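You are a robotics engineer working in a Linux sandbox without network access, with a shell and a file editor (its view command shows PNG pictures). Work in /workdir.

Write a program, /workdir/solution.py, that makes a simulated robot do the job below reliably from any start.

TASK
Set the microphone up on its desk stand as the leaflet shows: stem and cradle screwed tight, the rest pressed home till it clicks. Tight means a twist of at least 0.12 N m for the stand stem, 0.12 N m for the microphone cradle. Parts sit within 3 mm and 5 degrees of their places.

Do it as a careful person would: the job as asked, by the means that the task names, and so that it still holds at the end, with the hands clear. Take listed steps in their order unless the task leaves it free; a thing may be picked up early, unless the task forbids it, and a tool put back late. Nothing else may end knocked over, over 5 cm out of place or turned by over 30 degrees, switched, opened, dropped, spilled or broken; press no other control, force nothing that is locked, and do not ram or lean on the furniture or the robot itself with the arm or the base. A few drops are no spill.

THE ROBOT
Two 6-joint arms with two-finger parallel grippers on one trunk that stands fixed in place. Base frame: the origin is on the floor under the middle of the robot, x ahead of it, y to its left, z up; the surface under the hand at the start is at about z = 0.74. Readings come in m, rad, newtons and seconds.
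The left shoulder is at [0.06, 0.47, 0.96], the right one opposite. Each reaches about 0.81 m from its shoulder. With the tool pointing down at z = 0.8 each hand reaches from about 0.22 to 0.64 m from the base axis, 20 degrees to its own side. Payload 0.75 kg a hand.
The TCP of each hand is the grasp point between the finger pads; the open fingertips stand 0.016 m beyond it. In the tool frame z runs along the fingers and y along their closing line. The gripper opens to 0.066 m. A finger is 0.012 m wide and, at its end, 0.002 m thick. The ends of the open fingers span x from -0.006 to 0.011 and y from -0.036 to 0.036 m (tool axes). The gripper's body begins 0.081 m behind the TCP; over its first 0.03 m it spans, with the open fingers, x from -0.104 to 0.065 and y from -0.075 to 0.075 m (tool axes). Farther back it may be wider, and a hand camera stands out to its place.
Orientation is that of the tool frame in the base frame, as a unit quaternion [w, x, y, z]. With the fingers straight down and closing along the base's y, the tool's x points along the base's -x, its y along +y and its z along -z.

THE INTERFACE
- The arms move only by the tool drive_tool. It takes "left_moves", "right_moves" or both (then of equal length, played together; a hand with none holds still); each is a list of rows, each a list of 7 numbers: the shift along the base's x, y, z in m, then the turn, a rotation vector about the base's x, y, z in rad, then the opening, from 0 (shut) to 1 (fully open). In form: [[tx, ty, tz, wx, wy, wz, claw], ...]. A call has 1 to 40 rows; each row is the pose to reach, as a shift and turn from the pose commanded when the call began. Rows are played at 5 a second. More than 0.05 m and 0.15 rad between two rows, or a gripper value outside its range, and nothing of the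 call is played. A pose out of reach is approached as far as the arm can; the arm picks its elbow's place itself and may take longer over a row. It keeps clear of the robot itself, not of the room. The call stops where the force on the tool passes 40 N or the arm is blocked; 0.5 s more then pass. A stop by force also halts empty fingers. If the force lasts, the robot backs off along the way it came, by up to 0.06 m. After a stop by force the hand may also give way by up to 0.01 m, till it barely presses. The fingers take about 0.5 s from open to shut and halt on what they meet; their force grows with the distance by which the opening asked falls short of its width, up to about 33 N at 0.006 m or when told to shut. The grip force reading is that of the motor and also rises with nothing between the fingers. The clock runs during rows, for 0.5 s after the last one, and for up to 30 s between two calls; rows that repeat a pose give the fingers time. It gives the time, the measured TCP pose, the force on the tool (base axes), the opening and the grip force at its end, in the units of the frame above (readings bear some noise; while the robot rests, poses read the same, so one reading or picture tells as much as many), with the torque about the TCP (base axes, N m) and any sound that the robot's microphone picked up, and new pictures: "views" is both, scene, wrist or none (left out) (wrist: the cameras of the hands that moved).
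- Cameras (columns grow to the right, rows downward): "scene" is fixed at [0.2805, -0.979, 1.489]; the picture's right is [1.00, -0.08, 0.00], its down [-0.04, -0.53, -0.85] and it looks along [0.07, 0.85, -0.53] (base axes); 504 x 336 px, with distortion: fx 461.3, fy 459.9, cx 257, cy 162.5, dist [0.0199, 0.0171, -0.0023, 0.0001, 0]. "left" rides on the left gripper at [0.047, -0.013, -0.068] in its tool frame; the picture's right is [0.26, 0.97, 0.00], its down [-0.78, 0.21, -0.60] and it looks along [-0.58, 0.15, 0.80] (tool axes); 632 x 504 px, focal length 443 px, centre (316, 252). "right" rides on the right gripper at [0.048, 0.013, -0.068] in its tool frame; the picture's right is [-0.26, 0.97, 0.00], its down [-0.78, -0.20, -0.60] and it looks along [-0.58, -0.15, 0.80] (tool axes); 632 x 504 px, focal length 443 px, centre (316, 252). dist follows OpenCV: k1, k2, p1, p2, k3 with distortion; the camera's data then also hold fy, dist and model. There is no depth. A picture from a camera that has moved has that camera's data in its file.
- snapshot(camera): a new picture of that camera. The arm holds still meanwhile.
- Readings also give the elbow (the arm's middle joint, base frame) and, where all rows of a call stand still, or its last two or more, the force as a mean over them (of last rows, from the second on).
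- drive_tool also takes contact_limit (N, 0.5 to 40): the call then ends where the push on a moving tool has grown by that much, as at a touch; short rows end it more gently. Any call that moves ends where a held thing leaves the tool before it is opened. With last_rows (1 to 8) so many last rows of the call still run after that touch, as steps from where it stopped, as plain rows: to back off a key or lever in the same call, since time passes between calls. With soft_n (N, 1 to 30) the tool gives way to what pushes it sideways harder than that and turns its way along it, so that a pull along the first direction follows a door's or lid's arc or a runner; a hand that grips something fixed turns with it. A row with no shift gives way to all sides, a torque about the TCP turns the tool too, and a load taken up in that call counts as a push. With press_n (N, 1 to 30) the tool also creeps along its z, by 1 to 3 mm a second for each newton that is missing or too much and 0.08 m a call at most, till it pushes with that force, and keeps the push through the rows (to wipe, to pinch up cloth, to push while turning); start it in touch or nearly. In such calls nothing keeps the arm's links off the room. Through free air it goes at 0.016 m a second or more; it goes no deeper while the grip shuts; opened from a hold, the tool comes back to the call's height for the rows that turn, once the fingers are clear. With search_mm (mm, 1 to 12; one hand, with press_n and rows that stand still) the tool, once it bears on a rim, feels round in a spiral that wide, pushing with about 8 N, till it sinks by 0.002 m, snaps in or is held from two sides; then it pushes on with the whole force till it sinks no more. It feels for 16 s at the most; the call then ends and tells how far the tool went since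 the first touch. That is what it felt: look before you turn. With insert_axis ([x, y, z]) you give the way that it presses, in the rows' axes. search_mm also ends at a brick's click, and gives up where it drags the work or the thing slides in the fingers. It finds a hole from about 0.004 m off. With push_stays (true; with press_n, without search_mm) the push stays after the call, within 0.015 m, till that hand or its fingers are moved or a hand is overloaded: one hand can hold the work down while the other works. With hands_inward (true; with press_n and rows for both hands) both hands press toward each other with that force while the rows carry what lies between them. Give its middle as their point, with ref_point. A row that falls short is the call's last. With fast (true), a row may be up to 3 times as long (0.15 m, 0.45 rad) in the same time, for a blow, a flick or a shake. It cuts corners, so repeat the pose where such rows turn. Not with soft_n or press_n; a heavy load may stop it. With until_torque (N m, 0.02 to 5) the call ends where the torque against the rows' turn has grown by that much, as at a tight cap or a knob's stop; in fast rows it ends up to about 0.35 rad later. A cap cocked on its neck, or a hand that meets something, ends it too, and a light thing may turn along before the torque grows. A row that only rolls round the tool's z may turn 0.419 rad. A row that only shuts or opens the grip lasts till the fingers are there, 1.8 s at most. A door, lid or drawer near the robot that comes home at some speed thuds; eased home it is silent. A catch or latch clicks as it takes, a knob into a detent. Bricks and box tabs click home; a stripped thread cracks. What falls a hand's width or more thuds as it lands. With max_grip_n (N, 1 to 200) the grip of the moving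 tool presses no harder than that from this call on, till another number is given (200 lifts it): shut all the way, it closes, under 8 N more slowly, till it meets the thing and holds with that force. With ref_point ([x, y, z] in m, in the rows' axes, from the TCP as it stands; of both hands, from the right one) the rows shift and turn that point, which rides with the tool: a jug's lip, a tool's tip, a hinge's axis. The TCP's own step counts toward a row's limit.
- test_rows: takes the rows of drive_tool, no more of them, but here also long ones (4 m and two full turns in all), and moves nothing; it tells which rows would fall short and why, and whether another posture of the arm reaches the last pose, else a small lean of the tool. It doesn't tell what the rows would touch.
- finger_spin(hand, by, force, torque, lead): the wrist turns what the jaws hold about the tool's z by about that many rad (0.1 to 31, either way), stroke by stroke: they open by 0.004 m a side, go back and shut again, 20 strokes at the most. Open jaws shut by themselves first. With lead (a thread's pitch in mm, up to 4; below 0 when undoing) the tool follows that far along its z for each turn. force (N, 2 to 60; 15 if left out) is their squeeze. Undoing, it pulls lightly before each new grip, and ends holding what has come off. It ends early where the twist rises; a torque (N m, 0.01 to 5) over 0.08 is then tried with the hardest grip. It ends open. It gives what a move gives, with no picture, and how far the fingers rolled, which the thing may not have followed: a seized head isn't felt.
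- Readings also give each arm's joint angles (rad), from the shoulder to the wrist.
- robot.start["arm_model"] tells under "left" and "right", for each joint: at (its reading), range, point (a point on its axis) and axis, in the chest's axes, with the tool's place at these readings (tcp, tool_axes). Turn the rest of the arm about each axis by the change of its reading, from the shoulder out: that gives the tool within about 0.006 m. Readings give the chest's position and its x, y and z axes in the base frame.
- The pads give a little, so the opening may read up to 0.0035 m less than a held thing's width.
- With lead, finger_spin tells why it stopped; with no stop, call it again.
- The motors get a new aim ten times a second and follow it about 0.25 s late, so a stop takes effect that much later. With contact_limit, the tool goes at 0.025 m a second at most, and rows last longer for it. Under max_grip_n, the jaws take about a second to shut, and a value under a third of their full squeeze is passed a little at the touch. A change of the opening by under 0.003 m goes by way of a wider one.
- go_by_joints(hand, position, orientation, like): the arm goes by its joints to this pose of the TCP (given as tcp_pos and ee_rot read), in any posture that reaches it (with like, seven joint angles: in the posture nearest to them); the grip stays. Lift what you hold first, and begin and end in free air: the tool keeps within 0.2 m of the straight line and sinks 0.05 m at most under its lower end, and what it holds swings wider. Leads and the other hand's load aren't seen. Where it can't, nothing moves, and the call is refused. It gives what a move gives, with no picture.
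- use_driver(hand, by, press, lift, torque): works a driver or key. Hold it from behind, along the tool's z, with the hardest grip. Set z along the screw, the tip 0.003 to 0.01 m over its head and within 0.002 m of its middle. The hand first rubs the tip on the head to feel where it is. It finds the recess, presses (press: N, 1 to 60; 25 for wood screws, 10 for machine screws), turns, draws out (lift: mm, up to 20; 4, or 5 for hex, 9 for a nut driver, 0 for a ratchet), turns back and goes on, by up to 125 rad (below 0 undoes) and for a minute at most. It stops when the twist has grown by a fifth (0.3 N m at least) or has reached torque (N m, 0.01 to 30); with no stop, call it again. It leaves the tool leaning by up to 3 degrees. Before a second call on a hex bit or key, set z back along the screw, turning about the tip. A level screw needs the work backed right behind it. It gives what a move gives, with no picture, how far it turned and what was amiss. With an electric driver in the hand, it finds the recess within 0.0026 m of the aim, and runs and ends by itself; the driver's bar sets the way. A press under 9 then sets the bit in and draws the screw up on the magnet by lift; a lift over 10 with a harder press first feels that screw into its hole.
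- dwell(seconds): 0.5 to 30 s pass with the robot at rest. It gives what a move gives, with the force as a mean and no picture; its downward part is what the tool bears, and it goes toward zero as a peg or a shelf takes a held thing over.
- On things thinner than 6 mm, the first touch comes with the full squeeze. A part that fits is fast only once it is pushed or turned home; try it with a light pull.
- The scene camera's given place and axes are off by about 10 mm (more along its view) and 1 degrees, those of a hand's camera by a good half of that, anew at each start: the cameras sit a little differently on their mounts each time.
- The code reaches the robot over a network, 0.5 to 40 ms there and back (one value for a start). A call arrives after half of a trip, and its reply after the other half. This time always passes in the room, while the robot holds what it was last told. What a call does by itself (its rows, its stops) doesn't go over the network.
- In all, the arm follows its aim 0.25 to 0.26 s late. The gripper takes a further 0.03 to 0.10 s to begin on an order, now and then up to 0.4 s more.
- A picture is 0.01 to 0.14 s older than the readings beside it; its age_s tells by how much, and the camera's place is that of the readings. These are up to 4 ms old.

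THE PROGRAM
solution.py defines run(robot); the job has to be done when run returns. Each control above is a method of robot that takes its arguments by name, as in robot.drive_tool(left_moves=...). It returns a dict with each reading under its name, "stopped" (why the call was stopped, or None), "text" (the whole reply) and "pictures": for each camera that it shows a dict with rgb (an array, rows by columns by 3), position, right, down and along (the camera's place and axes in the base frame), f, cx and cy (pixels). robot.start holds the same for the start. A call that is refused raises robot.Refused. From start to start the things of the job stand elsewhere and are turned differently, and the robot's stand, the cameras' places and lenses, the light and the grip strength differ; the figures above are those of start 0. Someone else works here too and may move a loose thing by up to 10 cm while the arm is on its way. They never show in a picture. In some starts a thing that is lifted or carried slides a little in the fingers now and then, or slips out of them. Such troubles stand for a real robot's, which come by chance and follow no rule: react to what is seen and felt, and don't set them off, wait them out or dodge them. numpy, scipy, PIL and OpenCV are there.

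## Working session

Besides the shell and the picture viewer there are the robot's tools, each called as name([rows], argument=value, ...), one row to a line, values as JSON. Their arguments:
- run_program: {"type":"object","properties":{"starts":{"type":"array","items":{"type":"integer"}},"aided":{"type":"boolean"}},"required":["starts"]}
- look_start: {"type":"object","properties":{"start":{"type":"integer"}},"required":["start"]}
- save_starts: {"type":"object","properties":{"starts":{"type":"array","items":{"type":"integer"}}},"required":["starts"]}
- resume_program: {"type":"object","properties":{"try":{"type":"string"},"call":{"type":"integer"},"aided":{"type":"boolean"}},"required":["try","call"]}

Start 0 reads:
clock: 0.0
left_tcp_pos: [0.3169, 0.1571, 1.0736]
left_ee_rot: [-0.004, 0.001, 1.0, 0.007]
left_wrist_force: [0.3, -0.2, 0.3]
left_wrist_torque: [-0.02, -0.03, 0.02]
left_gripper_width: 0.066
left_finger_force: 0.1
left_joint angles: [0.883, 0.169, 0.0, 1.309, 0.0, 1.679, 0.88]
left_elbow: [0.1291, 0.3851, 1.246]
right_tcp_pos: [0.3289, -0.1279, 1.0567]
right_ee_rot: [-0.004, -0.002, 1.0, -0.006]
right_wrist_force: [0.2, 0.7, 0.0]
right_wrist_torque: [0.03, 0.03, 0.0]
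right_gripper_width: 0.066
right_finger_force: 0.0
right_joint angles: [0.904, 0.278, 0.0, 1.213, 0.0, 1.667, 0.899]
right_elbow: [0.1461, -0.3609, 1.2319]
chest position: [-0.0, -0.0001, 0.96]
chest axes: [[1.0, 0.0, 0.0], [0.0, 1.0, 0.0], [0.0, 0.0, 1.0]]
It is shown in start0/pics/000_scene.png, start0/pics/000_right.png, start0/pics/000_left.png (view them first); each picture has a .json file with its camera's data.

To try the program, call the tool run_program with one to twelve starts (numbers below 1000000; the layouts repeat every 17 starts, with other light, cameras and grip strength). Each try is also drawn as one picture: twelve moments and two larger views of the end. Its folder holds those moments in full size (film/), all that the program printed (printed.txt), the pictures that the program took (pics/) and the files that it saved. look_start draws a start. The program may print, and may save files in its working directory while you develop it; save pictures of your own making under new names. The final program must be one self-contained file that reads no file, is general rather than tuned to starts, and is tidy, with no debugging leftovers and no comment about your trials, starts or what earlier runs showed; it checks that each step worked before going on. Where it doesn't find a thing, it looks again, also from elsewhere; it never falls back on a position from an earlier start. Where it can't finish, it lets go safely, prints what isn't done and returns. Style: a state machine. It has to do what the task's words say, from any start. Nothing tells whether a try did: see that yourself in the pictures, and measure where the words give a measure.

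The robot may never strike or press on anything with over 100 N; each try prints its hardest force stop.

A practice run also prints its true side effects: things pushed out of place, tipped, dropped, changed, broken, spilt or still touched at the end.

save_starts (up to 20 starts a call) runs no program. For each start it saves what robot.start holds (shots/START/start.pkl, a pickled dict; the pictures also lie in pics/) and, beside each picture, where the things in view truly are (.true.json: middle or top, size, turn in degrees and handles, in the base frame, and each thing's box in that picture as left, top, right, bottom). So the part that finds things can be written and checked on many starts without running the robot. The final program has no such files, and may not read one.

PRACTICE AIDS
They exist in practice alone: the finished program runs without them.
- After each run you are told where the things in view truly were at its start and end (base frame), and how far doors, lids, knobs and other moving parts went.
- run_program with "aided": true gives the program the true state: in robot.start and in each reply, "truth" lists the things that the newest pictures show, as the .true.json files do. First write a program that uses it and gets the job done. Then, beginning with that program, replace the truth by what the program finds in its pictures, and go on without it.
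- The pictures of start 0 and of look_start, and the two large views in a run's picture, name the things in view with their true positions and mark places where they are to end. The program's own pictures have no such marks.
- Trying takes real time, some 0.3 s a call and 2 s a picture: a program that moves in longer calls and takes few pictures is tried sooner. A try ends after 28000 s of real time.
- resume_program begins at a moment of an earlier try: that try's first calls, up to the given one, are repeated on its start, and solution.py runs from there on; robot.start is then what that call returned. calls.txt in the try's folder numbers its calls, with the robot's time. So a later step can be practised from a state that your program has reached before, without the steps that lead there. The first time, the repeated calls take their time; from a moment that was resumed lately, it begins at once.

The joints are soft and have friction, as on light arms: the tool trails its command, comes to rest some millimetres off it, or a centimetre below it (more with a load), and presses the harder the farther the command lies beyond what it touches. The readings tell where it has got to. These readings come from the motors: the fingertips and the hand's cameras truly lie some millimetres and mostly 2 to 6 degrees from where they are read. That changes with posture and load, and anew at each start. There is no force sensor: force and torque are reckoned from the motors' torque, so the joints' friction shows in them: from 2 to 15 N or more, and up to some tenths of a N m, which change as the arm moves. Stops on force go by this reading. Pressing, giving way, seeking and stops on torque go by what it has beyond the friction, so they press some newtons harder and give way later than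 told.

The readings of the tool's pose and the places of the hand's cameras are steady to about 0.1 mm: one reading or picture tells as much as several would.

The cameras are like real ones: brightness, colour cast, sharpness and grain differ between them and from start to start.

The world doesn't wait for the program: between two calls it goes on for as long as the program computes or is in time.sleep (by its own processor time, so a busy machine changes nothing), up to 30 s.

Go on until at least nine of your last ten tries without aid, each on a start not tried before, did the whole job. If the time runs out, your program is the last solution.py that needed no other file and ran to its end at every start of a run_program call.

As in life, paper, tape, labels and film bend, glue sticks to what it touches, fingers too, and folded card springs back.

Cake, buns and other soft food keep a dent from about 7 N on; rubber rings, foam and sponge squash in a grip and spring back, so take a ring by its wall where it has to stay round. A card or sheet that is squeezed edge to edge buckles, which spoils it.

```bash
cd /workdir; ls -laR . | head -50; cat start0/pics/*.json; nproc; free -g; python3 -c "import cv2, scipy, numpy; print(cv2.__version__, scipy.__version__, numpy.__version__)"; pip list 2>/dev/null
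```

```text
.:
total 16
drwxr-xr-x  4 agent agent 4096 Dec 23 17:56 .
drwxr-xr-x 22 root  root  4096 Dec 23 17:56 ..
drwxr-xr-x  2 agent agent 4096 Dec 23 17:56 pics
drwxr-xr-x  3 agent agent 4096 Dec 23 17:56 start0

./pics:
total 8
drwxr-xr-x 2 agent agent 4096 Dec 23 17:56 .
drwxr-xr-x 4 agent agent 4096 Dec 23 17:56 ..

./start0:
total 12
drwxr-xr-x 3 agent agent 4096 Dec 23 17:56 .
drwxr-xr-x 4 agent agent 4096 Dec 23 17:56 ..
drwxr-xr-x 2 agent agent 4096 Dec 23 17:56 pics

./start0/pics:
total 1092
drwxr-xr-x 2 agent agent   4096 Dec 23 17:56 .
drwxr-xr-x 3 agent agent   4096 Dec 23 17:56 ..
-rw-r--r-- 1 agent agent    196 Jan  1  1970 000_left.json
-rw-r--r-- 1 agent agent 370306 Jan  1  1970 000_left.png
-rw-r--r-- 1 agent agent    201 Jan  1  1970 000_right.json
-rw-r--r-- 1 agent agent 483041 Jan  1  1970 000_right.png
-rw-r--r-- 1 agent agent    273 Jan  1  1970 000_scene.json
-rw-r--r-- 1 agent agent 241533 Jan  1  1970 000_scene.png
{"position": [0.2703, 0.1431, 1.1417], "right": [-0.2529, 0.9674, 0.0142], "down": [0.782, 0.1958, 0.5917], "along": [0.5696, 0.1608, -0.806], "f": 443.3, "cx": 316.0, "cy": 252.0, "age_s": 0.056}{"position": [0.2818, -0.1151, 1.1257], "right": [0.2525, 0.9675, -0.0152], "down": [0.7822, -0.1948, 0.5918], "along": [0.5696, -0.1614, -0.8059], "f": 443.3, "cx": 316.0, "cy": 252.0, "age_s": 0.025}{"position": [0.2805, -0.979, 1.489], "right": [0.9967, -0.081, 0.0], "down": [-0.0428, -0.5263, -0.8492], "along": [0.0688, 0.8464, -0.528], "f": 461.3, "cx": 257.0, "cy": 162.5, "fy": 459.9, "dist": [0.0199, 0.0171, -0.0023, 0.0001, 0], "model": "radial", "age_s": 0.074}2
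               total        used        free      shared  buff/cache   available
Mem:               3           0           3           0           0           3
Swap:              0           0           0
4.12.0 1.16.1 2.3.5
```

View /workdir/start0/pics/000_scene.png

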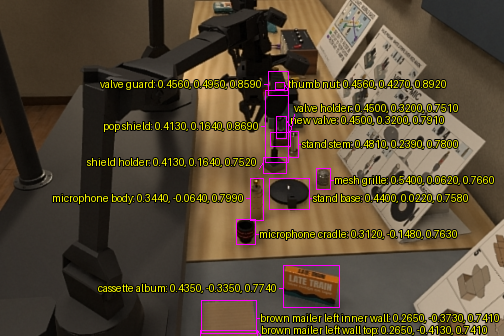

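View /workdir/start0/pics/000_right.png

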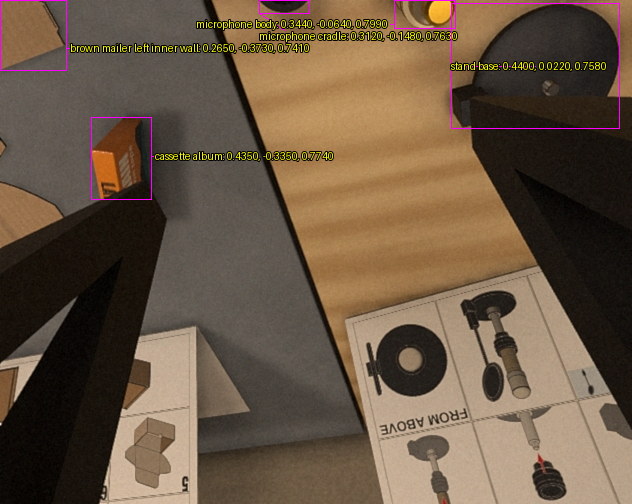

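View /workdir/start0/pics/000_left.png

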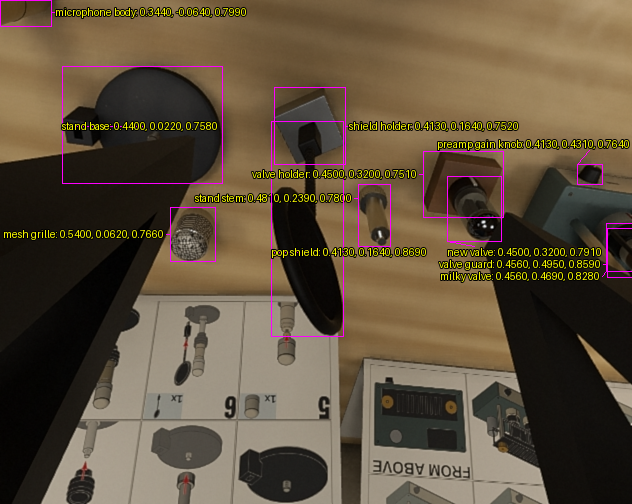

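save_starts(starts=[0,1,2,3,4,5,6,7,8,9,10,11,12,13,14,15,16])

```text
shots/0: start.pkl, pics/000_scene.true.json, pics/000_right.true.json, pics/000_left.true.json
shots/1: start.pkl, pics/000_scene.true.json, pics/000_right.true.json, pics/000_left.true.json
shots/2: start.pkl, pics/000_scene.true.json, pics/000_right.true.json, pics/000_left.true.json
shots/3: start.pkl, pics/000_scene.true.json, pics/000_right.true.json, pics/000_left.true.json
shots/4: start.pkl, pics/000_scene.true.json, pics/000_right.true.json, pics/000_left.true.json
shots/5: start.pkl, pics/000_scene.true.json, pics/000_right.true.json, pics/000_left.true.json
shots/6: start.pkl, pics/000_scene.true.json, pics/000_right.true.json, pics/000_left.true.json
shots/7: start.pkl, pics/000_scene.true.json, pics/000_right.true.json, pics/000_left.true.json
shots/8: start.pkl, pics/000_scene.true.json, pics/000_right.true.json, pics/000_left.true.json
shots/9: start.pkl, pics/000_scene.true.json, pics/000_right.true.json, pics/000_left.true.json
shots/10: start.pkl, pics/000_scene.true.json, pics/000_right.true.json, pics/000_left.true.json
shots/11: start.pkl, pics/000_scene.true.json, pics/000_right.true.json, pics/000_left.true.json
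shots/12: start.pkl, pics/000_scene.true.json, pics/000_right.true.json, pics/000_left.true.json
shots/13: start.pkl, pics/000_scene.true.json, pics/000_right.true.json, pics/000_left.true.json
shots/14: start.pkl, pics/000_scene.true.json, pics/000_right.true.json, pics/000_left.true.json
shots/15: start.pkl, pics/000_scene.true.json, pics/000_right.true.json, pics/000_left.true.json
shots/16: start.pkl, pics/000_scene.true.json, pics/000_right.true.json, pics/000_left.true.json
```

```bash
cd /workdir; ls shots/0 shots/0/pics; cat shots/0/pics/000_scene.true.json; echo; python3 -c "
import pickle
d=pickle.load(open('shots/0/start.pkl','rb'))
for k,v in d.items():
    if k=='pictures':
        for c,p in v.items(): print(c,{a:(b.shape if a=='rgb' else b) for a,b in p.items()})
    else: print(k,repr(v))
"
```

```text
shots/0:
pics
start.pkl

shots/0/pics:
000_left.json
000_left.png
000_left.true.json
000_right.json
000_right.png
000_right.true.json
000_scene.json
000_scene.png
000_scene.true.json
{"time_s": 0.0, "things": [{"name": "stand stem", "centre": [0.481, 0.239, 0.78], "size": [0.028, 0.028, 0.081], "yaw": -10.0, "tilt": 0, "foot_top_z": [0.74, 0.821], "box": [288, 131, 298, 157]}, {"name": "microphone cradle", "centre": [0.312, -0.148, 0.763], "size": [0.044, 0.043, 0.046], "yaw": 145.0, "tilt": 0, "foot_top_z": [0.74, 0.786], "box": [236, 219, 255, 244]}, {"name": "microphone body", "centre": [0.344, -0.064, 0.799], "size": [0.03, 0.029, 0.119], "yaw": 163.0, "tilt": 0, "foot_top_z": [0.74, 0.859], "box": [250, 178, 263, 220]}, {"name": "mesh grille", "centre": [0.54, 0.062, 0.766], "size": [0.036, 0.036, 0.052], "yaw": -33.0, "tilt": 0, "foot_top_z": [0.74, 0.792], "box": [316, 168, 330, 189]}, {"name": "pop shield", "centre": [0.413, 0.164, 0.869], "size":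 [0.016, 0.084, 0.243], "yaw": -58.0, "tilt": 0, "foot_top_z": [0.748, 0.991], "box": [265, 90, 288, 162]}, {"name": "shield holder", "centre": [0.413, 0.164, 0.752], "size": [0.048, 0.048, 0.024], "yaw": -58.0, "tilt": 0, "foot_top_z": [0.74, 0.764], "box": [263, 157, 286, 173]}, {"name": "new valve", "centre": [0.45, 0.32, 0.791], "size": [0.032, 0.031, 0.085], "yaw": -90.0, "tilt": 0, "foot_top_z": [0.748, 0.833], "box": [276, 116, 286, 138]}, {"name": "thumb nut", "centre": [0.456, 0.427, 0.892], "size": [0.025, 0.024, 0.016], "yaw": -90.0, "tilt": 0, "foot_top_z": [0.884, 0.9], "box": [275, 82, 284, 89]}, {"name": "stand base", "centre": [0.44, 0.022, 0.758], "size": [0.126, 0.11, 0.036], "yaw": -90.0, "tilt": 0, "foot_top_z": [0.74, 0.776], "box": [269, 178, 309, 209]}, {"name": "cassette album", "centre": [0.435, -0.335, 0.774], "size": [0.109, 0.017, 0.069], "yaw": -22.0, "tilt": 0, "foot_top_z": [0.74, 0.809], "box": [283, 265, 339, 307]}, {"name": "valve holder", "centre": [0.45, 0.32, 0.751], "size": [0.056, 0.056, 0.022], "yaw": -90.0, "tilt": 0, "foot_top_z": [0.74, 0.762], "box": [270, 132, 290, 146]}, {"name": "brown mailer left inner wall", "centre": [0.265, -0.373, 0.741], "handles": [[0.265, -0.344, 0.741]], "moves": "turns", "axis": [1.0, 0.0, 0.0], "pivot": [0.265, -0.41, 0.741], "now": 0.0, "shut_open": [90.0, 0.0], "box": [201, 300, 256, 333]}, {"name": "valve guard", "centre": [0.456, 0.495, 0.859], "size": [0.16, 0.052, 0.049], "yaw": -90.0, "tilt": 0, "foot_top_z": [0.835, 0.884], "box": [268, 71, 288, 95]}, {"name": "milky valve", "centre": [0.456, 0.469, 0.828], "size": [0.032, 0.031, 0.085], "yaw": -90.0, "tilt": 0, "foot_top_z": [0.786, 0.871]}, {"name": "preamp gain knob", "centre": [0.413, 0.431, 0.764], "handles": [[0.412, 0.431, 0.764]],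 "moves": "turns", "axis": [1.0, 0.0, 0.0], "pivot": [0.42, 0.431, 0.764], "now": -140.0, "shut_open": [-140.0, 140.0]}, {"name": "brown mailer left wall top", "centre": [0.265, -0.413, 0.741], "moves": "turns", "axis": [1.0, 0.0, 0.0], "pivot": [0.265, -0.417, 0.741], "now": 0.0, "shut_open": [90.0, 0.0], "box": [200, 330, 257, 336]}]}
stopped None
text 'clock: 0.0\nleft_tcp_pos: [0.3169, 0.1571, 1.0736]\nleft_ee_rot: [-0.004, 0.001, 1.0, 0.007]\nleft_wrist_force: [0.3, -0.2, 0.3]\nleft_wrist_torque: [-0.02, -0.03, 0.02]\nleft_gripper_width: 0.066\nleft_finger_force: 0.1\nleft_joint angles: [0.883, 0.169, 0.0, 1.309, 0.0, 1.679, 0.88]\nleft_elbow: [0.1291, 0.3851, 1.246]\nright_tcp_pos: [0.3289, -0.1279, 1.0567]\nright_ee_rot: [-0.004, -0.002, 1.0, -0.006]\nright_wrist_force: [0.2, 0.7, 0.0]\nright_wrist_torque: [0.03, 0.03, 0.0]\nright_gripper_width: 0.066\nright_finger_force: 0.0\nright_joint angles: [0.904, 0.278, 0.0, 1.213, 0.0, 1.667, 0.899]\nright_elbow: [0.1461, -0.3609, 1.2319]\nchest position: [-0.0, -0.0001, 0.96]\nchest axes: [[1.0, 0.0, 0.0], [0.0, 1.0, 0.0], [0.0, 0.0, 1.0]]'
clock 0.0
left_tcp_pos [0.3169, 0.1571, 1.0736]
left_ee_rot [-0.004, 0.001, 1.0, 0.007]
left_wrist_force [0.3, -0.2, 0.3]
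left_wrist_torque [-0.02, -0.03, 0.02]
left_gripper_width 0.066
left_finger_force 0.1
left_joint angles [0.883, 0.169, 0.0, 1.309, 0.0, 1.679, 0.88]
left_elbow [0.1291, 0.3851, 1.246]
right_tcp_pos [0.3289, -0.1279, 1.0567]
right_ee_rot [-0.004, -0.002, 1.0, -0.006]
right_wrist_force [0.2, 0.7, 0.0]
right_wrist_torque [0.03, 0.03, 0.0]
right_gripper_width 0.066
right_finger_force 0.0
right_joint angles [0.904, 0.278, 0.0, 1.213, 0.0, 1.667, 0.899]
right_elbow [0.1461, -0.3609, 1.2319]
chest position [-0.0, -0.0001, 0.96]
chest axes [[1.0, 0.0, 0.0], [0.0, 1.0, 0.0], [0.0, 0.0, 1.0]]
scene {'position': array([ 0.2805, -0.979 ,  1.489 ]), 'right': array([ 0.9967, -0.081 ,  0.    ]), 'down': array([-0.0428, -0.5263, -0.8492]), 'along': array([ 0.0688,  0.8464, -0.528 ]), 'f': 461.3, 'cx': 257.0, 'cy': 162.5, 'fy': 459.9, 'dist': array([ 0.0199,  0.0171, -0.0023,  0.0001,  0.    ]), 'model': 'radial', 'age_s': 0.074, 'rgb': (336, 504, 3)}
right {'position': array([ 0.2818, -0.1151,  1.1257]), 'right': array([ 0.2525,  0.9675, -0.0152]), 'down': array([ 0.7822, -0.1948,  0.5918]), 'along': array([ 0.5696, -0.1614, -0.8059]), 'f': 443.3, 'cx': 316.0, 'cy': 252.0, 'age_s': 0.025, 'rgb': (504, 632, 3)}
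left {'position': array([0.2703, 0.1431, 1.1417]), 'right': array([-0.2529,  0.9674,  0.0142]), 'down': array([0.782 , 0.1958, 0.5917]), 'along': array([ 0.5696,  0.1608, -0.806 ]), 'f': 443.3, 'cx': 316.0, 'cy': 252.0, 'age_s': 0.056, 'rgb': (504, 632, 3)}
arm_model {'left': {'at': [0.88366, 0.17, 0.0, 1.3083, -0.00052, 1.67988, 0.88034], 'range': [[-3.05433, 3.05433], [-1.81514, 1.22173], [0.0, 0.0], [0.03491, 3.10669], [-3.05433, 3.05433], [-1.8326, 2.19911], [-3.05433, 3.05433]], 'point': [[0.06, 0.47, -0.048], [0.06, 0.47, 0.0], [0.06, 0.47, 0.0], [0.1294, 0.3854, 0.2856], [0.2557, 0.2314, 0.3041], [0.3189, 0.1544, 0.3133], [0.3178, 0.1558, 0.2086]], 'axis': [[0.0, 0.0, -1.0], [0.7731, 0.6343, 0.0], [0.0, 0.0, 0.0], [0.7731, 0.6343, 0.0], [-0.6316, 0.7698, -0.0923], [0.7731, 0.6343, 0.0005], [0.0102, -0.0131, 0.9999]], 'slides': [False, False, False, False, False, False, False], 'tcp': [0.3169, 0.1571, 0.1136], 'tool_axes': [[-1.0, 0.0024, 0.0094], [0.0025, 0.9999, 0.0131], [-0.0094, 0.0131, -0.9999]]}, 'right': {'at': [0.9046, 0.27681, 0.0, 1.2137, 0.00017, 1.66696, 0.89954], 'range': [[-3.05433, 3.05433], [-1.81514, 1.22173], [0.0, 0.0], [0.03491, 3.10669], [-3.05433, 3.05433], [-1.8326, 2.19911], [-3.05433, 3.05433]], 'point': [[0.06, -0.47, -0.0481], [0.06, -0.47, 0.0], [0.06, -0.47, 0.0], [0.1461, -0.3605, 0.2723], [0.2693, -0.2038, 0.2884], [0.3309, -0.1254, 0.2964], [0.3298, -0.1267, 0.1916]], 'axis': [[0.0, 0.0, 1.0], [-0.7862, 0.618, 0.0], [0.0, 0.0, 0.0], [-0.7862, 0.618, 0.0], [0.616, 0.7836, 0.0802], [-0.7862, 0.618, 0.0002], [-0.01, -0.0124, -0.9999]], 'slides': [False, False, False, False, False, False, False], 'tcp': [0.329, -0.1279, 0.0966], 'tool_axes': [[-0.9999, -0.0042, 0.0092], [-0.0043, 0.9999, -0.0124], [-0.0092, -0.0124, -0.9999]]}}
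```

```bash
cd /workdir; cat > lay.py <<'E'
import json,glob
names=['stand base','stand stem','microphone cradle','microphone body','mesh grille','pop shield','shield holder']
for s in range(17):
    T={}
    for f in glob.glob(f'shots/{s}/pics/*.true.json'):
        for t in json.load(open(f))['things']: T[t['name']]=t
    print('==',s)
    for n in names:
        t=T.get(n)
        print('  ',n, t and (t['centre'],t['size'],t['yaw']))
    print('   others:',[(n,t['centre'][:2]) for n,t in T.items() if n not in names])
E
python3 lay.py
python3 -c "
from PIL import Image
ims=[Image.open(f'shots/{s}/pics/000_scene.png') for s in range(17)]
W=Image.new('RGB',(504*3,336*3))
for i in range(9): W.paste(ims[i],(504*(i%3),336*(i//3)))
W.save('m1.png')
W=Image.new('RGB',(504*3,336*3))
for i in range(8): W.paste(ims[9+i],(504*(i%3),336*(i//3)))
W.save('m2.png')
print([i.size for i in ims])
"
```

```text
== 0
   stand base ([0.44, 0.022, 0.758], [0.126, 0.11, 0.036], -90.0)
   stand stem ([0.481, 0.239, 0.78], [0.028, 0.028, 0.081], -10.0)
   microphone cradle ([0.312, -0.148, 0.763], [0.044, 0.043, 0.046], 145.0)
   microphone body ([0.344, -0.064, 0.799], [0.03, 0.029, 0.119], 163.0)
   mesh grille ([0.54, 0.062, 0.766], [0.036, 0.036, 0.052], -33.0)
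   pop shield ([0.413, 0.164, 0.869], [0.016, 0.084, 0.243], -58.0)
   shield holder ([0.413, 0.164, 0.752], [0.048, 0.048, 0.024], -58.0)
   others: [('new valve', [0.45, 0.32]), ('thumb nut', [0.456, 0.427]), ('cassette album', [0.435, -0.335]), ('valve holder', [0.45, 0.32]), ('brown mailer left inner wall', [0.265, -0.373]), ('valve guard', [0.456, 0.495]), ('milky valve', [0.456, 0.469]), ('preamp gain knob', [0.413, 0.431]), ('brown mailer left wall top', [0.265, -0.413])]
== 1
   stand base ([0.44, 0.022, 0.758], [0.126, 0.11, 0.036], -90.0)
   stand stem ([0.409, 0.164, 0.78], [0.028, 0.028, 0.081], 84.0)
   microphone cradle ([0.286, 0.028, 0.763], [0.044, 0.043, 0.046], 50.0)
   microphone body ([0.293, -0.108, 0.799], [0.03, 0.029, 0.119], 72.0)
   mesh grille ([0.527, 0.168, 0.766], [0.036, 0.036, 0.052], 5.0)
   pop shield ([0.578, 0.093, 0.869], [0.016, 0.084, 0.243], -68.0)
   shield holder ([0.578, 0.093, 0.752], [0.048, 0.048, 0.024], -68.0)
   others: [('new valve', [0.45, 0.32]), ('valve holder', [0.45, 0.32]), ('preamp gain knob', [0.413, 0.431]), ('milky valve', [0.456, 0.469]), ('valve guard', [0.456, 0.495]), ('cassette album', [0.435, -0.335]), ('valve', [0.456, 0.521]), ('thumb nut', [0.456, 0.563])]
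== 2
   stand base ([0.49, 0.072, 0.758], [0.126, 0.11, 0.036], -90.0)
   stand stem ([0.596, 0.161, 0.78], [0.028, 0.028, 0.081], 35.0)
   microphone cradle ([0.308, 0.058, 0.763], [0.044, 0.043, 0.046], 142.0)
   microphone body ([0.382, 0.07, 0.799], [0.03, 0.029, 0.119], 178.0)
   mesh grille ([0.361, -0.081, 0.766], [0.036, 0.036, 0.052], -131.0)
   pop shield ([0.439, 0.202, 0.869], [0.016, 0.084, 0.243], -48.0)
   shield holder ([0.439, 0.202, 0.752], [0.048, 0.048, 0.024], -48.0)
   others: [('thumb nut', [0.506, 0.613]), ('new valve', [0.5, 0.37]), ('valve holder', [0.5, 0.37]), ('valve guard', [0.506, 0.545]), ('milky valve', [0.506, 0.519]), ('preamp gain knob', [0.463, 0.481]), ('valve', [0.506, 0.571]), ('cassette album', [0.485, -0.285])]
== 3
   stand base ([0.49, -0.078, 0.758], [0.126, 0.11, 0.036], -90.0)
   stand stem ([0.464, -0.267, 0.78], [0.028, 0.028, 0.081], -80.0)
   microphone cradle ([0.386, -0.007, 0.763], [0.044, 0.043, 0.046], 41.0)
   microphone body ([0.394, -0.177, 0.799], [0.03, 0.029, 0.119], 175.0)
   mesh grille ([0.548, 0.103, 0.766], [0.036, 0.036, 0.052], -54.0)
   pop shield ([0.598, 0.024, 0.869], [0.016, 0.084, 0.243], -68.0)
   shield holder ([0.598, 0.024, 0.752], [0.048, 0.048, 0.024], -68.0)
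   others: [('thumb nut', [0.506, 0.327]), ('new valve', [0.5, 0.22]), ('valve holder', [0.5, 0.22]), ('valve guard', [0.506, 0.395]), ('preamp gain knob', [0.463, 0.331]), ('valve', [0.506, 0.421]), ('valve preamp', [0.53, 0.395])]
== 4
   stand base ([0.44, -0.128, 0.758], [0.126, 0.11, 0.036], -90.0)
   stand stem ([0.406, -0.258, 0.78], [0.028, 0.028, 0.081], -138.0)
   microphone cradle ([0.308, -0.127, 0.763], [0.044, 0.043, 0.046], 148.0)
   microphone body ([0.538, -0.263, 0.799], [0.03, 0.029, 0.119], -134.0)
   mesh grille ([0.396, -0.02, 0.766], [0.036, 0.036, 0.052], 164.0)
   pop shield ([0.504, 0.045, 0.869], [0.016, 0.084, 0.243], -33.0)
   shield holder ([0.504, 0.045, 0.752], [0.048, 0.048, 0.024], -33.0)
   others: [('new valve', [0.45, 0.17]), ('thumb nut', [0.456, 0.277]), ('valve holder', [0.45, 0.17]), ('preamp gain knob', [0.413, 0.281]), ('milky valve', [0.456, 0.319]), ('valve guard', [0.456, 0.345])]
== 5
   stand base ([0.44, -0.128, 0.758], [0.126, 0.11, 0.036], -90.0)
   stand stem ([0.496, -0.011, 0.78], [0.028, 0.028, 0.081], -37.0)
   microphone cradle ([0.575, -0.226, 0.763], [0.044, 0.043, 0.046], 5.0)
   microphone body ([0.328, -0.008, 0.799], [0.03, 0.029, 0.119], -114.0)
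   mesh grille ([0.3, -0.227, 0.766], [0.036, 0.036, 0.052], 59.0)
   pop shield ([0.579, -0.045, 0.869], [0.016, 0.084, 0.243], -56.0)
   shield holder ([0.579, -0.045, 0.752], [0.048, 0.048, 0.024], -56.0)
   others: [('thumb nut', [0.456, 0.277]), ('new valve', [0.45, 0.17]), ('valve holder', [0.45, 0.17]), ('cassette album', [0.435, -0.485]), ('valve guard', [0.456, 0.345]), ('milky valve', [0.456, 0.319]), ('preamp gain knob', [0.413, 0.281]), ('valve', [0.456, 0.371]), ('valve preamp', [0.48, 0.345])]
== 6
   stand base ([0.44, -0.028, 0.758], [0.126, 0.11, 0.036], -90.0)
   stand stem ([0.535, 0.212, 0.78], [0.028, 0.028, 0.081], -17.0)
   microphone cradle ([0.588, -0.049, 0.763], [0.044, 0.043, 0.046], 168.0)
   microphone body ([0.625, -0.136, 0.799], [0.03, 0.029, 0.119], 174.0)
   mesh grille ([0.328, -0.178, 0.766], [0.036, 0.036, 0.052], -19.0)
   pop shield ([0.468, 0.143, 0.869], [0.016, 0.084, 0.243], -70.0)
   shield holder ([0.468, 0.143, 0.752], [0.048, 0.048, 0.024], -70.0)
   others: [('thumb nut', [0.456, 0.377]), ('valve guard', [0.456, 0.445]), ('valve', [0.456, 0.471]), ('scrap tray', [0.47, 0.625]), ('cassette album', [0.435, -0.385]), ('milky valve', [0.456, 0.419]), ('brown mailer left inner wall', [0.265, -0.423]), ('valve preamp', [0.48, 0.445])]
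== 7
   stand base ([0.44, -0.028, 0.758], [0.126, 0.11, 0.036], -90.0)
   stand stem ([0.496, -0.196, 0.78], [0.028, 0.028, 0.081], 165.0)
   microphone cradle ([0.523, 0.114, 0.763], [0.044, 0.043, 0.046], 15.0)
   microphone body ([0.335, 0.076, 0.799], [0.03, 0.029, 0.119], -157.0)
   mesh grille ([0.315, -0.097, 0.766], [0.036, 0.036, 0.052], -105.0)
   pop shield ([0.414, 0.107, 0.869], [0.016, 0.084, 0.243], -31.0)
   shield holder ([0.414, 0.107, 0.752], [0.048, 0.048, 0.024], -31.0)
   others: [('new valve', [0.45, 0.27]), ('valve holder', [0.45, 0.27]), ('valve guard', [0.456, 0.445]), ('milky valve', [0.456, 0.419]), ('preamp gain knob', [0.413, 0.381]), ('cassette album', [0.435, -0.385]), ('valve', [0.456, 0.471]), ('brown mailer left inner wall', [0.265, -0.423]), ('valve preamp', [0.48, 0.445])]
== 8
   stand base ([0.44, 0.022, 0.758], [0.126, 0.11, 0.036], -90.0)
   stand stem ([0.443, -0.104, 0.78], [0.028, 0.028, 0.081], 54.0)
   microphone cradle ([0.339, 0.019, 0.763], [0.044, 0.043, 0.046], 153.0)
   microphone body ([0.423, 0.128, 0.799], [0.03, 0.029, 0.119], -54.0)
   mesh grille ([0.543, 0.016, 0.766], [0.036, 0.036, 0.052], 132.0)
   pop shield ([0.574, 0.101, 0.869], [0.016, 0.084, 0.243], -39.0)
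   shield holder ([0.574, 0.101, 0.752], [0.048, 0.048, 0.024], -39.0)
   others: [('new valve', [0.45, 0.32]), ('thumb nut', [0.456, 0.427]), ('valve holder', [0.45, 0.32]), ('preamp gain knob', [0.413, 0.431]), ('milky valve', [0.456, 0.469]), ('valve guard', [0.456, 0.495]), ('cassette album', [0.435, -0.335])]
== 9
   stand base ([0.49, -0.128, 0.758], [0.126, 0.11, 0.036], -90.0)
   stand stem ([0.37, 0.029, 0.78], [0.028, 0.028, 0.081], -51.0)
   microphone cradle ([0.335, -0.163, 0.763], [0.044, 0.043, 0.046], 38.0)
   microphone body ([0.589, -0.225, 0.799], [0.03, 0.029, 0.119], -130.0)
   mesh grille ([0.636, -0.145, 0.766], [0.036, 0.036, 0.052], -166.0)
   pop shield ([0.524, -0.005, 0.869], [0.016, 0.084, 0.243], -27.0)
   shield holder ([0.524, -0.005, 0.752], [0.048, 0.048, 0.024], -27.0)
   others: [('thumb nut', [0.506, 0.277]), ('new valve', [0.5, 0.17]), ('valve holder', [0.5, 0.17]), ('valve guard', [0.506, 0.345]), ('cassette album', [0.485, -0.485]), ('brown mailer left inner wall', [0.315, -0.523]), ('valve preamp', [0.53, 0.345]), ('brown mailer left wall top', [0.315, -0.563])]
== 10
   stand base ([0.44, -0.078, 0.758], [0.126, 0.11, 0.036], -90.0)
   stand stem ([0.576, 0.062, 0.78], [0.028, 0.028, 0.081], -5.0)
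   microphone cradle ([0.562, -0.182, 0.763], [0.044, 0.043, 0.046], -75.0)
   microphone body ([0.379, -0.181, 0.799], [0.03, 0.029, 0.119], 117.0)
   mesh grille ([0.305, -0.075, 0.766], [0.036, 0.036, 0.052], -112.0)
   pop shield ([0.425, 0.097, 0.869], [0.016, 0.084, 0.243], -60.0)
   shield holder ([0.425, 0.097, 0.752], [0.048, 0.048, 0.024], -60.0)
   others: [('new valve', [0.45, 0.22]), ('cassette album', [0.435, -0.435]), ('valve holder', [0.45, 0.22]), ('brown mailer left inner wall', [0.265, -0.473]), ('valve guard', [0.456, 0.395]), ('milky valve', [0.456, 0.369]), ('preamp gain knob', [0.413, 0.331])]
== 11
   stand base ([0.44, -0.078, 0.758], [0.126, 0.11, 0.036], -90.0)
   stand stem ([0.336, -0.196, 0.78], [0.028, 0.028, 0.081], 71.0)
   microphone cradle ([0.588, -0.213, 0.763], [0.044, 0.043, 0.046], -63.0)
   microphone body ([0.444, -0.204, 0.799], [0.03, 0.029, 0.119], -64.0)
   mesh grille ([0.575, 0.025, 0.766], [0.036, 0.036, 0.052], -119.0)
   pop shield ([0.447, 0.076, 0.869], [0.016, 0.084, 0.243], -7.0)
   shield holder ([0.447, 0.076, 0.752], [0.048, 0.048, 0.024], -7.0)
   others: [('new valve', [0.45, 0.22]), ('valve holder', [0.45, 0.22]), ('milky valve', [0.456, 0.369]), ('preamp gain knob', [0.413, 0.331]), ('valve guard', [0.456, 0.395]), ('cassette album', [0.435, -0.435]), ('valve', [0.456, 0.421])]
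== 12
   stand base ([0.44, 0.022, 0.758], [0.126, 0.11, 0.036], -90.0)
   stand stem ([0.315, 0.055, 0.78], [0.028, 0.028, 0.081], -27.0)
   microphone cradle ([0.561, -0.055, 0.763], [0.044, 0.043, 0.046], -27.0)
   microphone body ([0.483, 0.14, 0.799], [0.03, 0.029, 0.119], 121.0)
   mesh grille ([0.292, 0.14, 0.766], [0.036, 0.036, 0.052], 41.0)
   pop shield ([0.451, 0.211, 0.869], [0.016, 0.084, 0.243], -67.0)
   shield holder ([0.451, 0.211, 0.752], [0.048, 0.048, 0.024], -67.0)
   others: [('thumb nut', [0.456, 0.563]), ('new valve', [0.45, 0.32]), ('valve guard', [0.456, 0.495]), ('valve holder', [0.45, 0.32]), ('milky valve', [0.456, 0.469]), ('preamp gain knob', [0.413, 0.431]), ('valve', [0.456, 0.521]), ('valve preamp', [0.48, 0.495])]
== 13
   stand base ([0.44, 0.022, 0.758], [0.126, 0.11, 0.036], -90.0)
   stand stem ([0.441, -0.124, 0.78], [0.028, 0.028, 0.081], -164.0)
   microphone cradle ([0.367, -0.112, 0.763], [0.044, 0.043, 0.046], 107.0)
   microphone body ([0.596, -0.134, 0.799], [0.03, 0.029, 0.119], -121.0)
   mesh grille ([0.341, 0.177, 0.766], [0.036, 0.036, 0.052], 114.0)
   pop shield ([0.501, 0.163, 0.869], [0.016, 0.084, 0.243], -22.0)
   shield holder ([0.501, 0.163, 0.752], [0.048, 0.048, 0.024], -22.0)
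   others: [('cassette album', [0.435, -0.335]), ('brown mailer left inner wall', [0.265, -0.373]), ('brown mailer left wall top', [0.265, -0.413]), ('new valve', [0.45, 0.32]), ('brown mailer left outer wall', [0.265, -0.454]), ('brown mailer left back ear', [0.358, -0.47]), ('valve holder', [0.45, 0.32])]
== 14
   stand base ([0.49, 0.072, 0.758], [0.126, 0.11, 0.036], -90.0)
   stand stem ([0.571, 0.233, 0.78], [0.028, 0.028, 0.081], -68.0)
   microphone cradle ([0.364, -0.009, 0.763], [0.044, 0.043, 0.046], -68.0)
   microphone body ([0.558, -0.108, 0.799], [0.03, 0.029, 0.119], 34.0)
   mesh grille ([0.59, 0.077, 0.766], [0.036, 0.036, 0.052], -131.0)
   pop shield ([0.426, 0.204, 0.869], [0.016, 0.084, 0.243], -43.0)
   shield holder ([0.426, 0.204, 0.752], [0.048, 0.048, 0.024], -43.0)
   others: [('cassette album', [0.485, -0.285]), ('brown mailer left inner wall', [0.315, -0.323]), ('new valve', [0.5, 0.37]), ('brown mailer left wall top', [0.315, -0.363]), ('valve holder', [0.5, 0.37]), ('brown mailer left outer wall', [0.315, -0.404]), ('brown mailer left back ear', [0.408, -0.42])]
== 15
   stand base ([0.49, -0.028, 0.758], [0.126, 0.11, 0.036], -90.0)
   stand stem ([0.411, 0.193, 0.78], [0.028, 0.028, 0.081], -175.0)
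   microphone cradle ([0.62, -0.135, 0.763], [0.044, 0.043, 0.046], 4.0)
   microphone body ([0.353, -0.167, 0.799], [0.03, 0.029, 0.119], 84.0)
   mesh grille ([0.351, 0.084, 0.766], [0.036, 0.036, 0.052], 113.0)
   pop shield ([0.51, 0.17, 0.869], [0.016, 0.084, 0.243], -35.0)
   shield holder ([0.51, 0.17, 0.752], [0.048, 0.048, 0.024], -35.0)
   others: [('thumb nut', [0.506, 0.513]), ('new valve', [0.5, 0.27]), ('valve holder', [0.5, 0.27]), ('valve guard', [0.506, 0.445]), ('preamp gain knob', [0.463, 0.381]), ('milky valve', [0.506, 0.419]), ('cassette album', [0.485, -0.385]), ('valve', [0.506, 0.471])]
== 16
   stand base ([0.44, -0.028, 0.758], [0.126, 0.11, 0.036], -90.0)
   stand stem ([0.376, 0.161, 0.78], [0.028, 0.028, 0.081], -131.0)
   microphone cradle ([0.429, -0.163, 0.763], [0.044, 0.043, 0.046], -44.0)
   microphone body ([0.593, -0.066, 0.799], [0.03, 0.029, 0.119], -178.0)
   mesh grille ([0.501, 0.185, 0.766], [0.036, 0.036, 0.052], 65.0)
   pop shield ([0.484, 0.084, 0.869], [0.016, 0.084, 0.243], -76.0)
   shield holder ([0.484, 0.084, 0.752], [0.048, 0.048, 0.024], -76.0)
   others: [('thumb nut', [0.456, 0.513]), ('new valve', [0.45, 0.27]), ('valve holder', [0.45, 0.27]), ('valve guard', [0.456, 0.445]), ('milky valve', [0.456, 0.419]), ('preamp gain knob', [0.413, 0.381]), ('cassette album', [0.435, -0.385]), ('valve preamp', [0.48, 0.445])]
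[(504, 336), (504, 336), (504, 336), (504, 336), (504, 336), (504, 336), (504, 336), (504, 336), (504, 336), (504, 336), (504, 336), (504, 336), (504, 336), (504, 336), (504, 336), (504, 336), (504, 336)]
```

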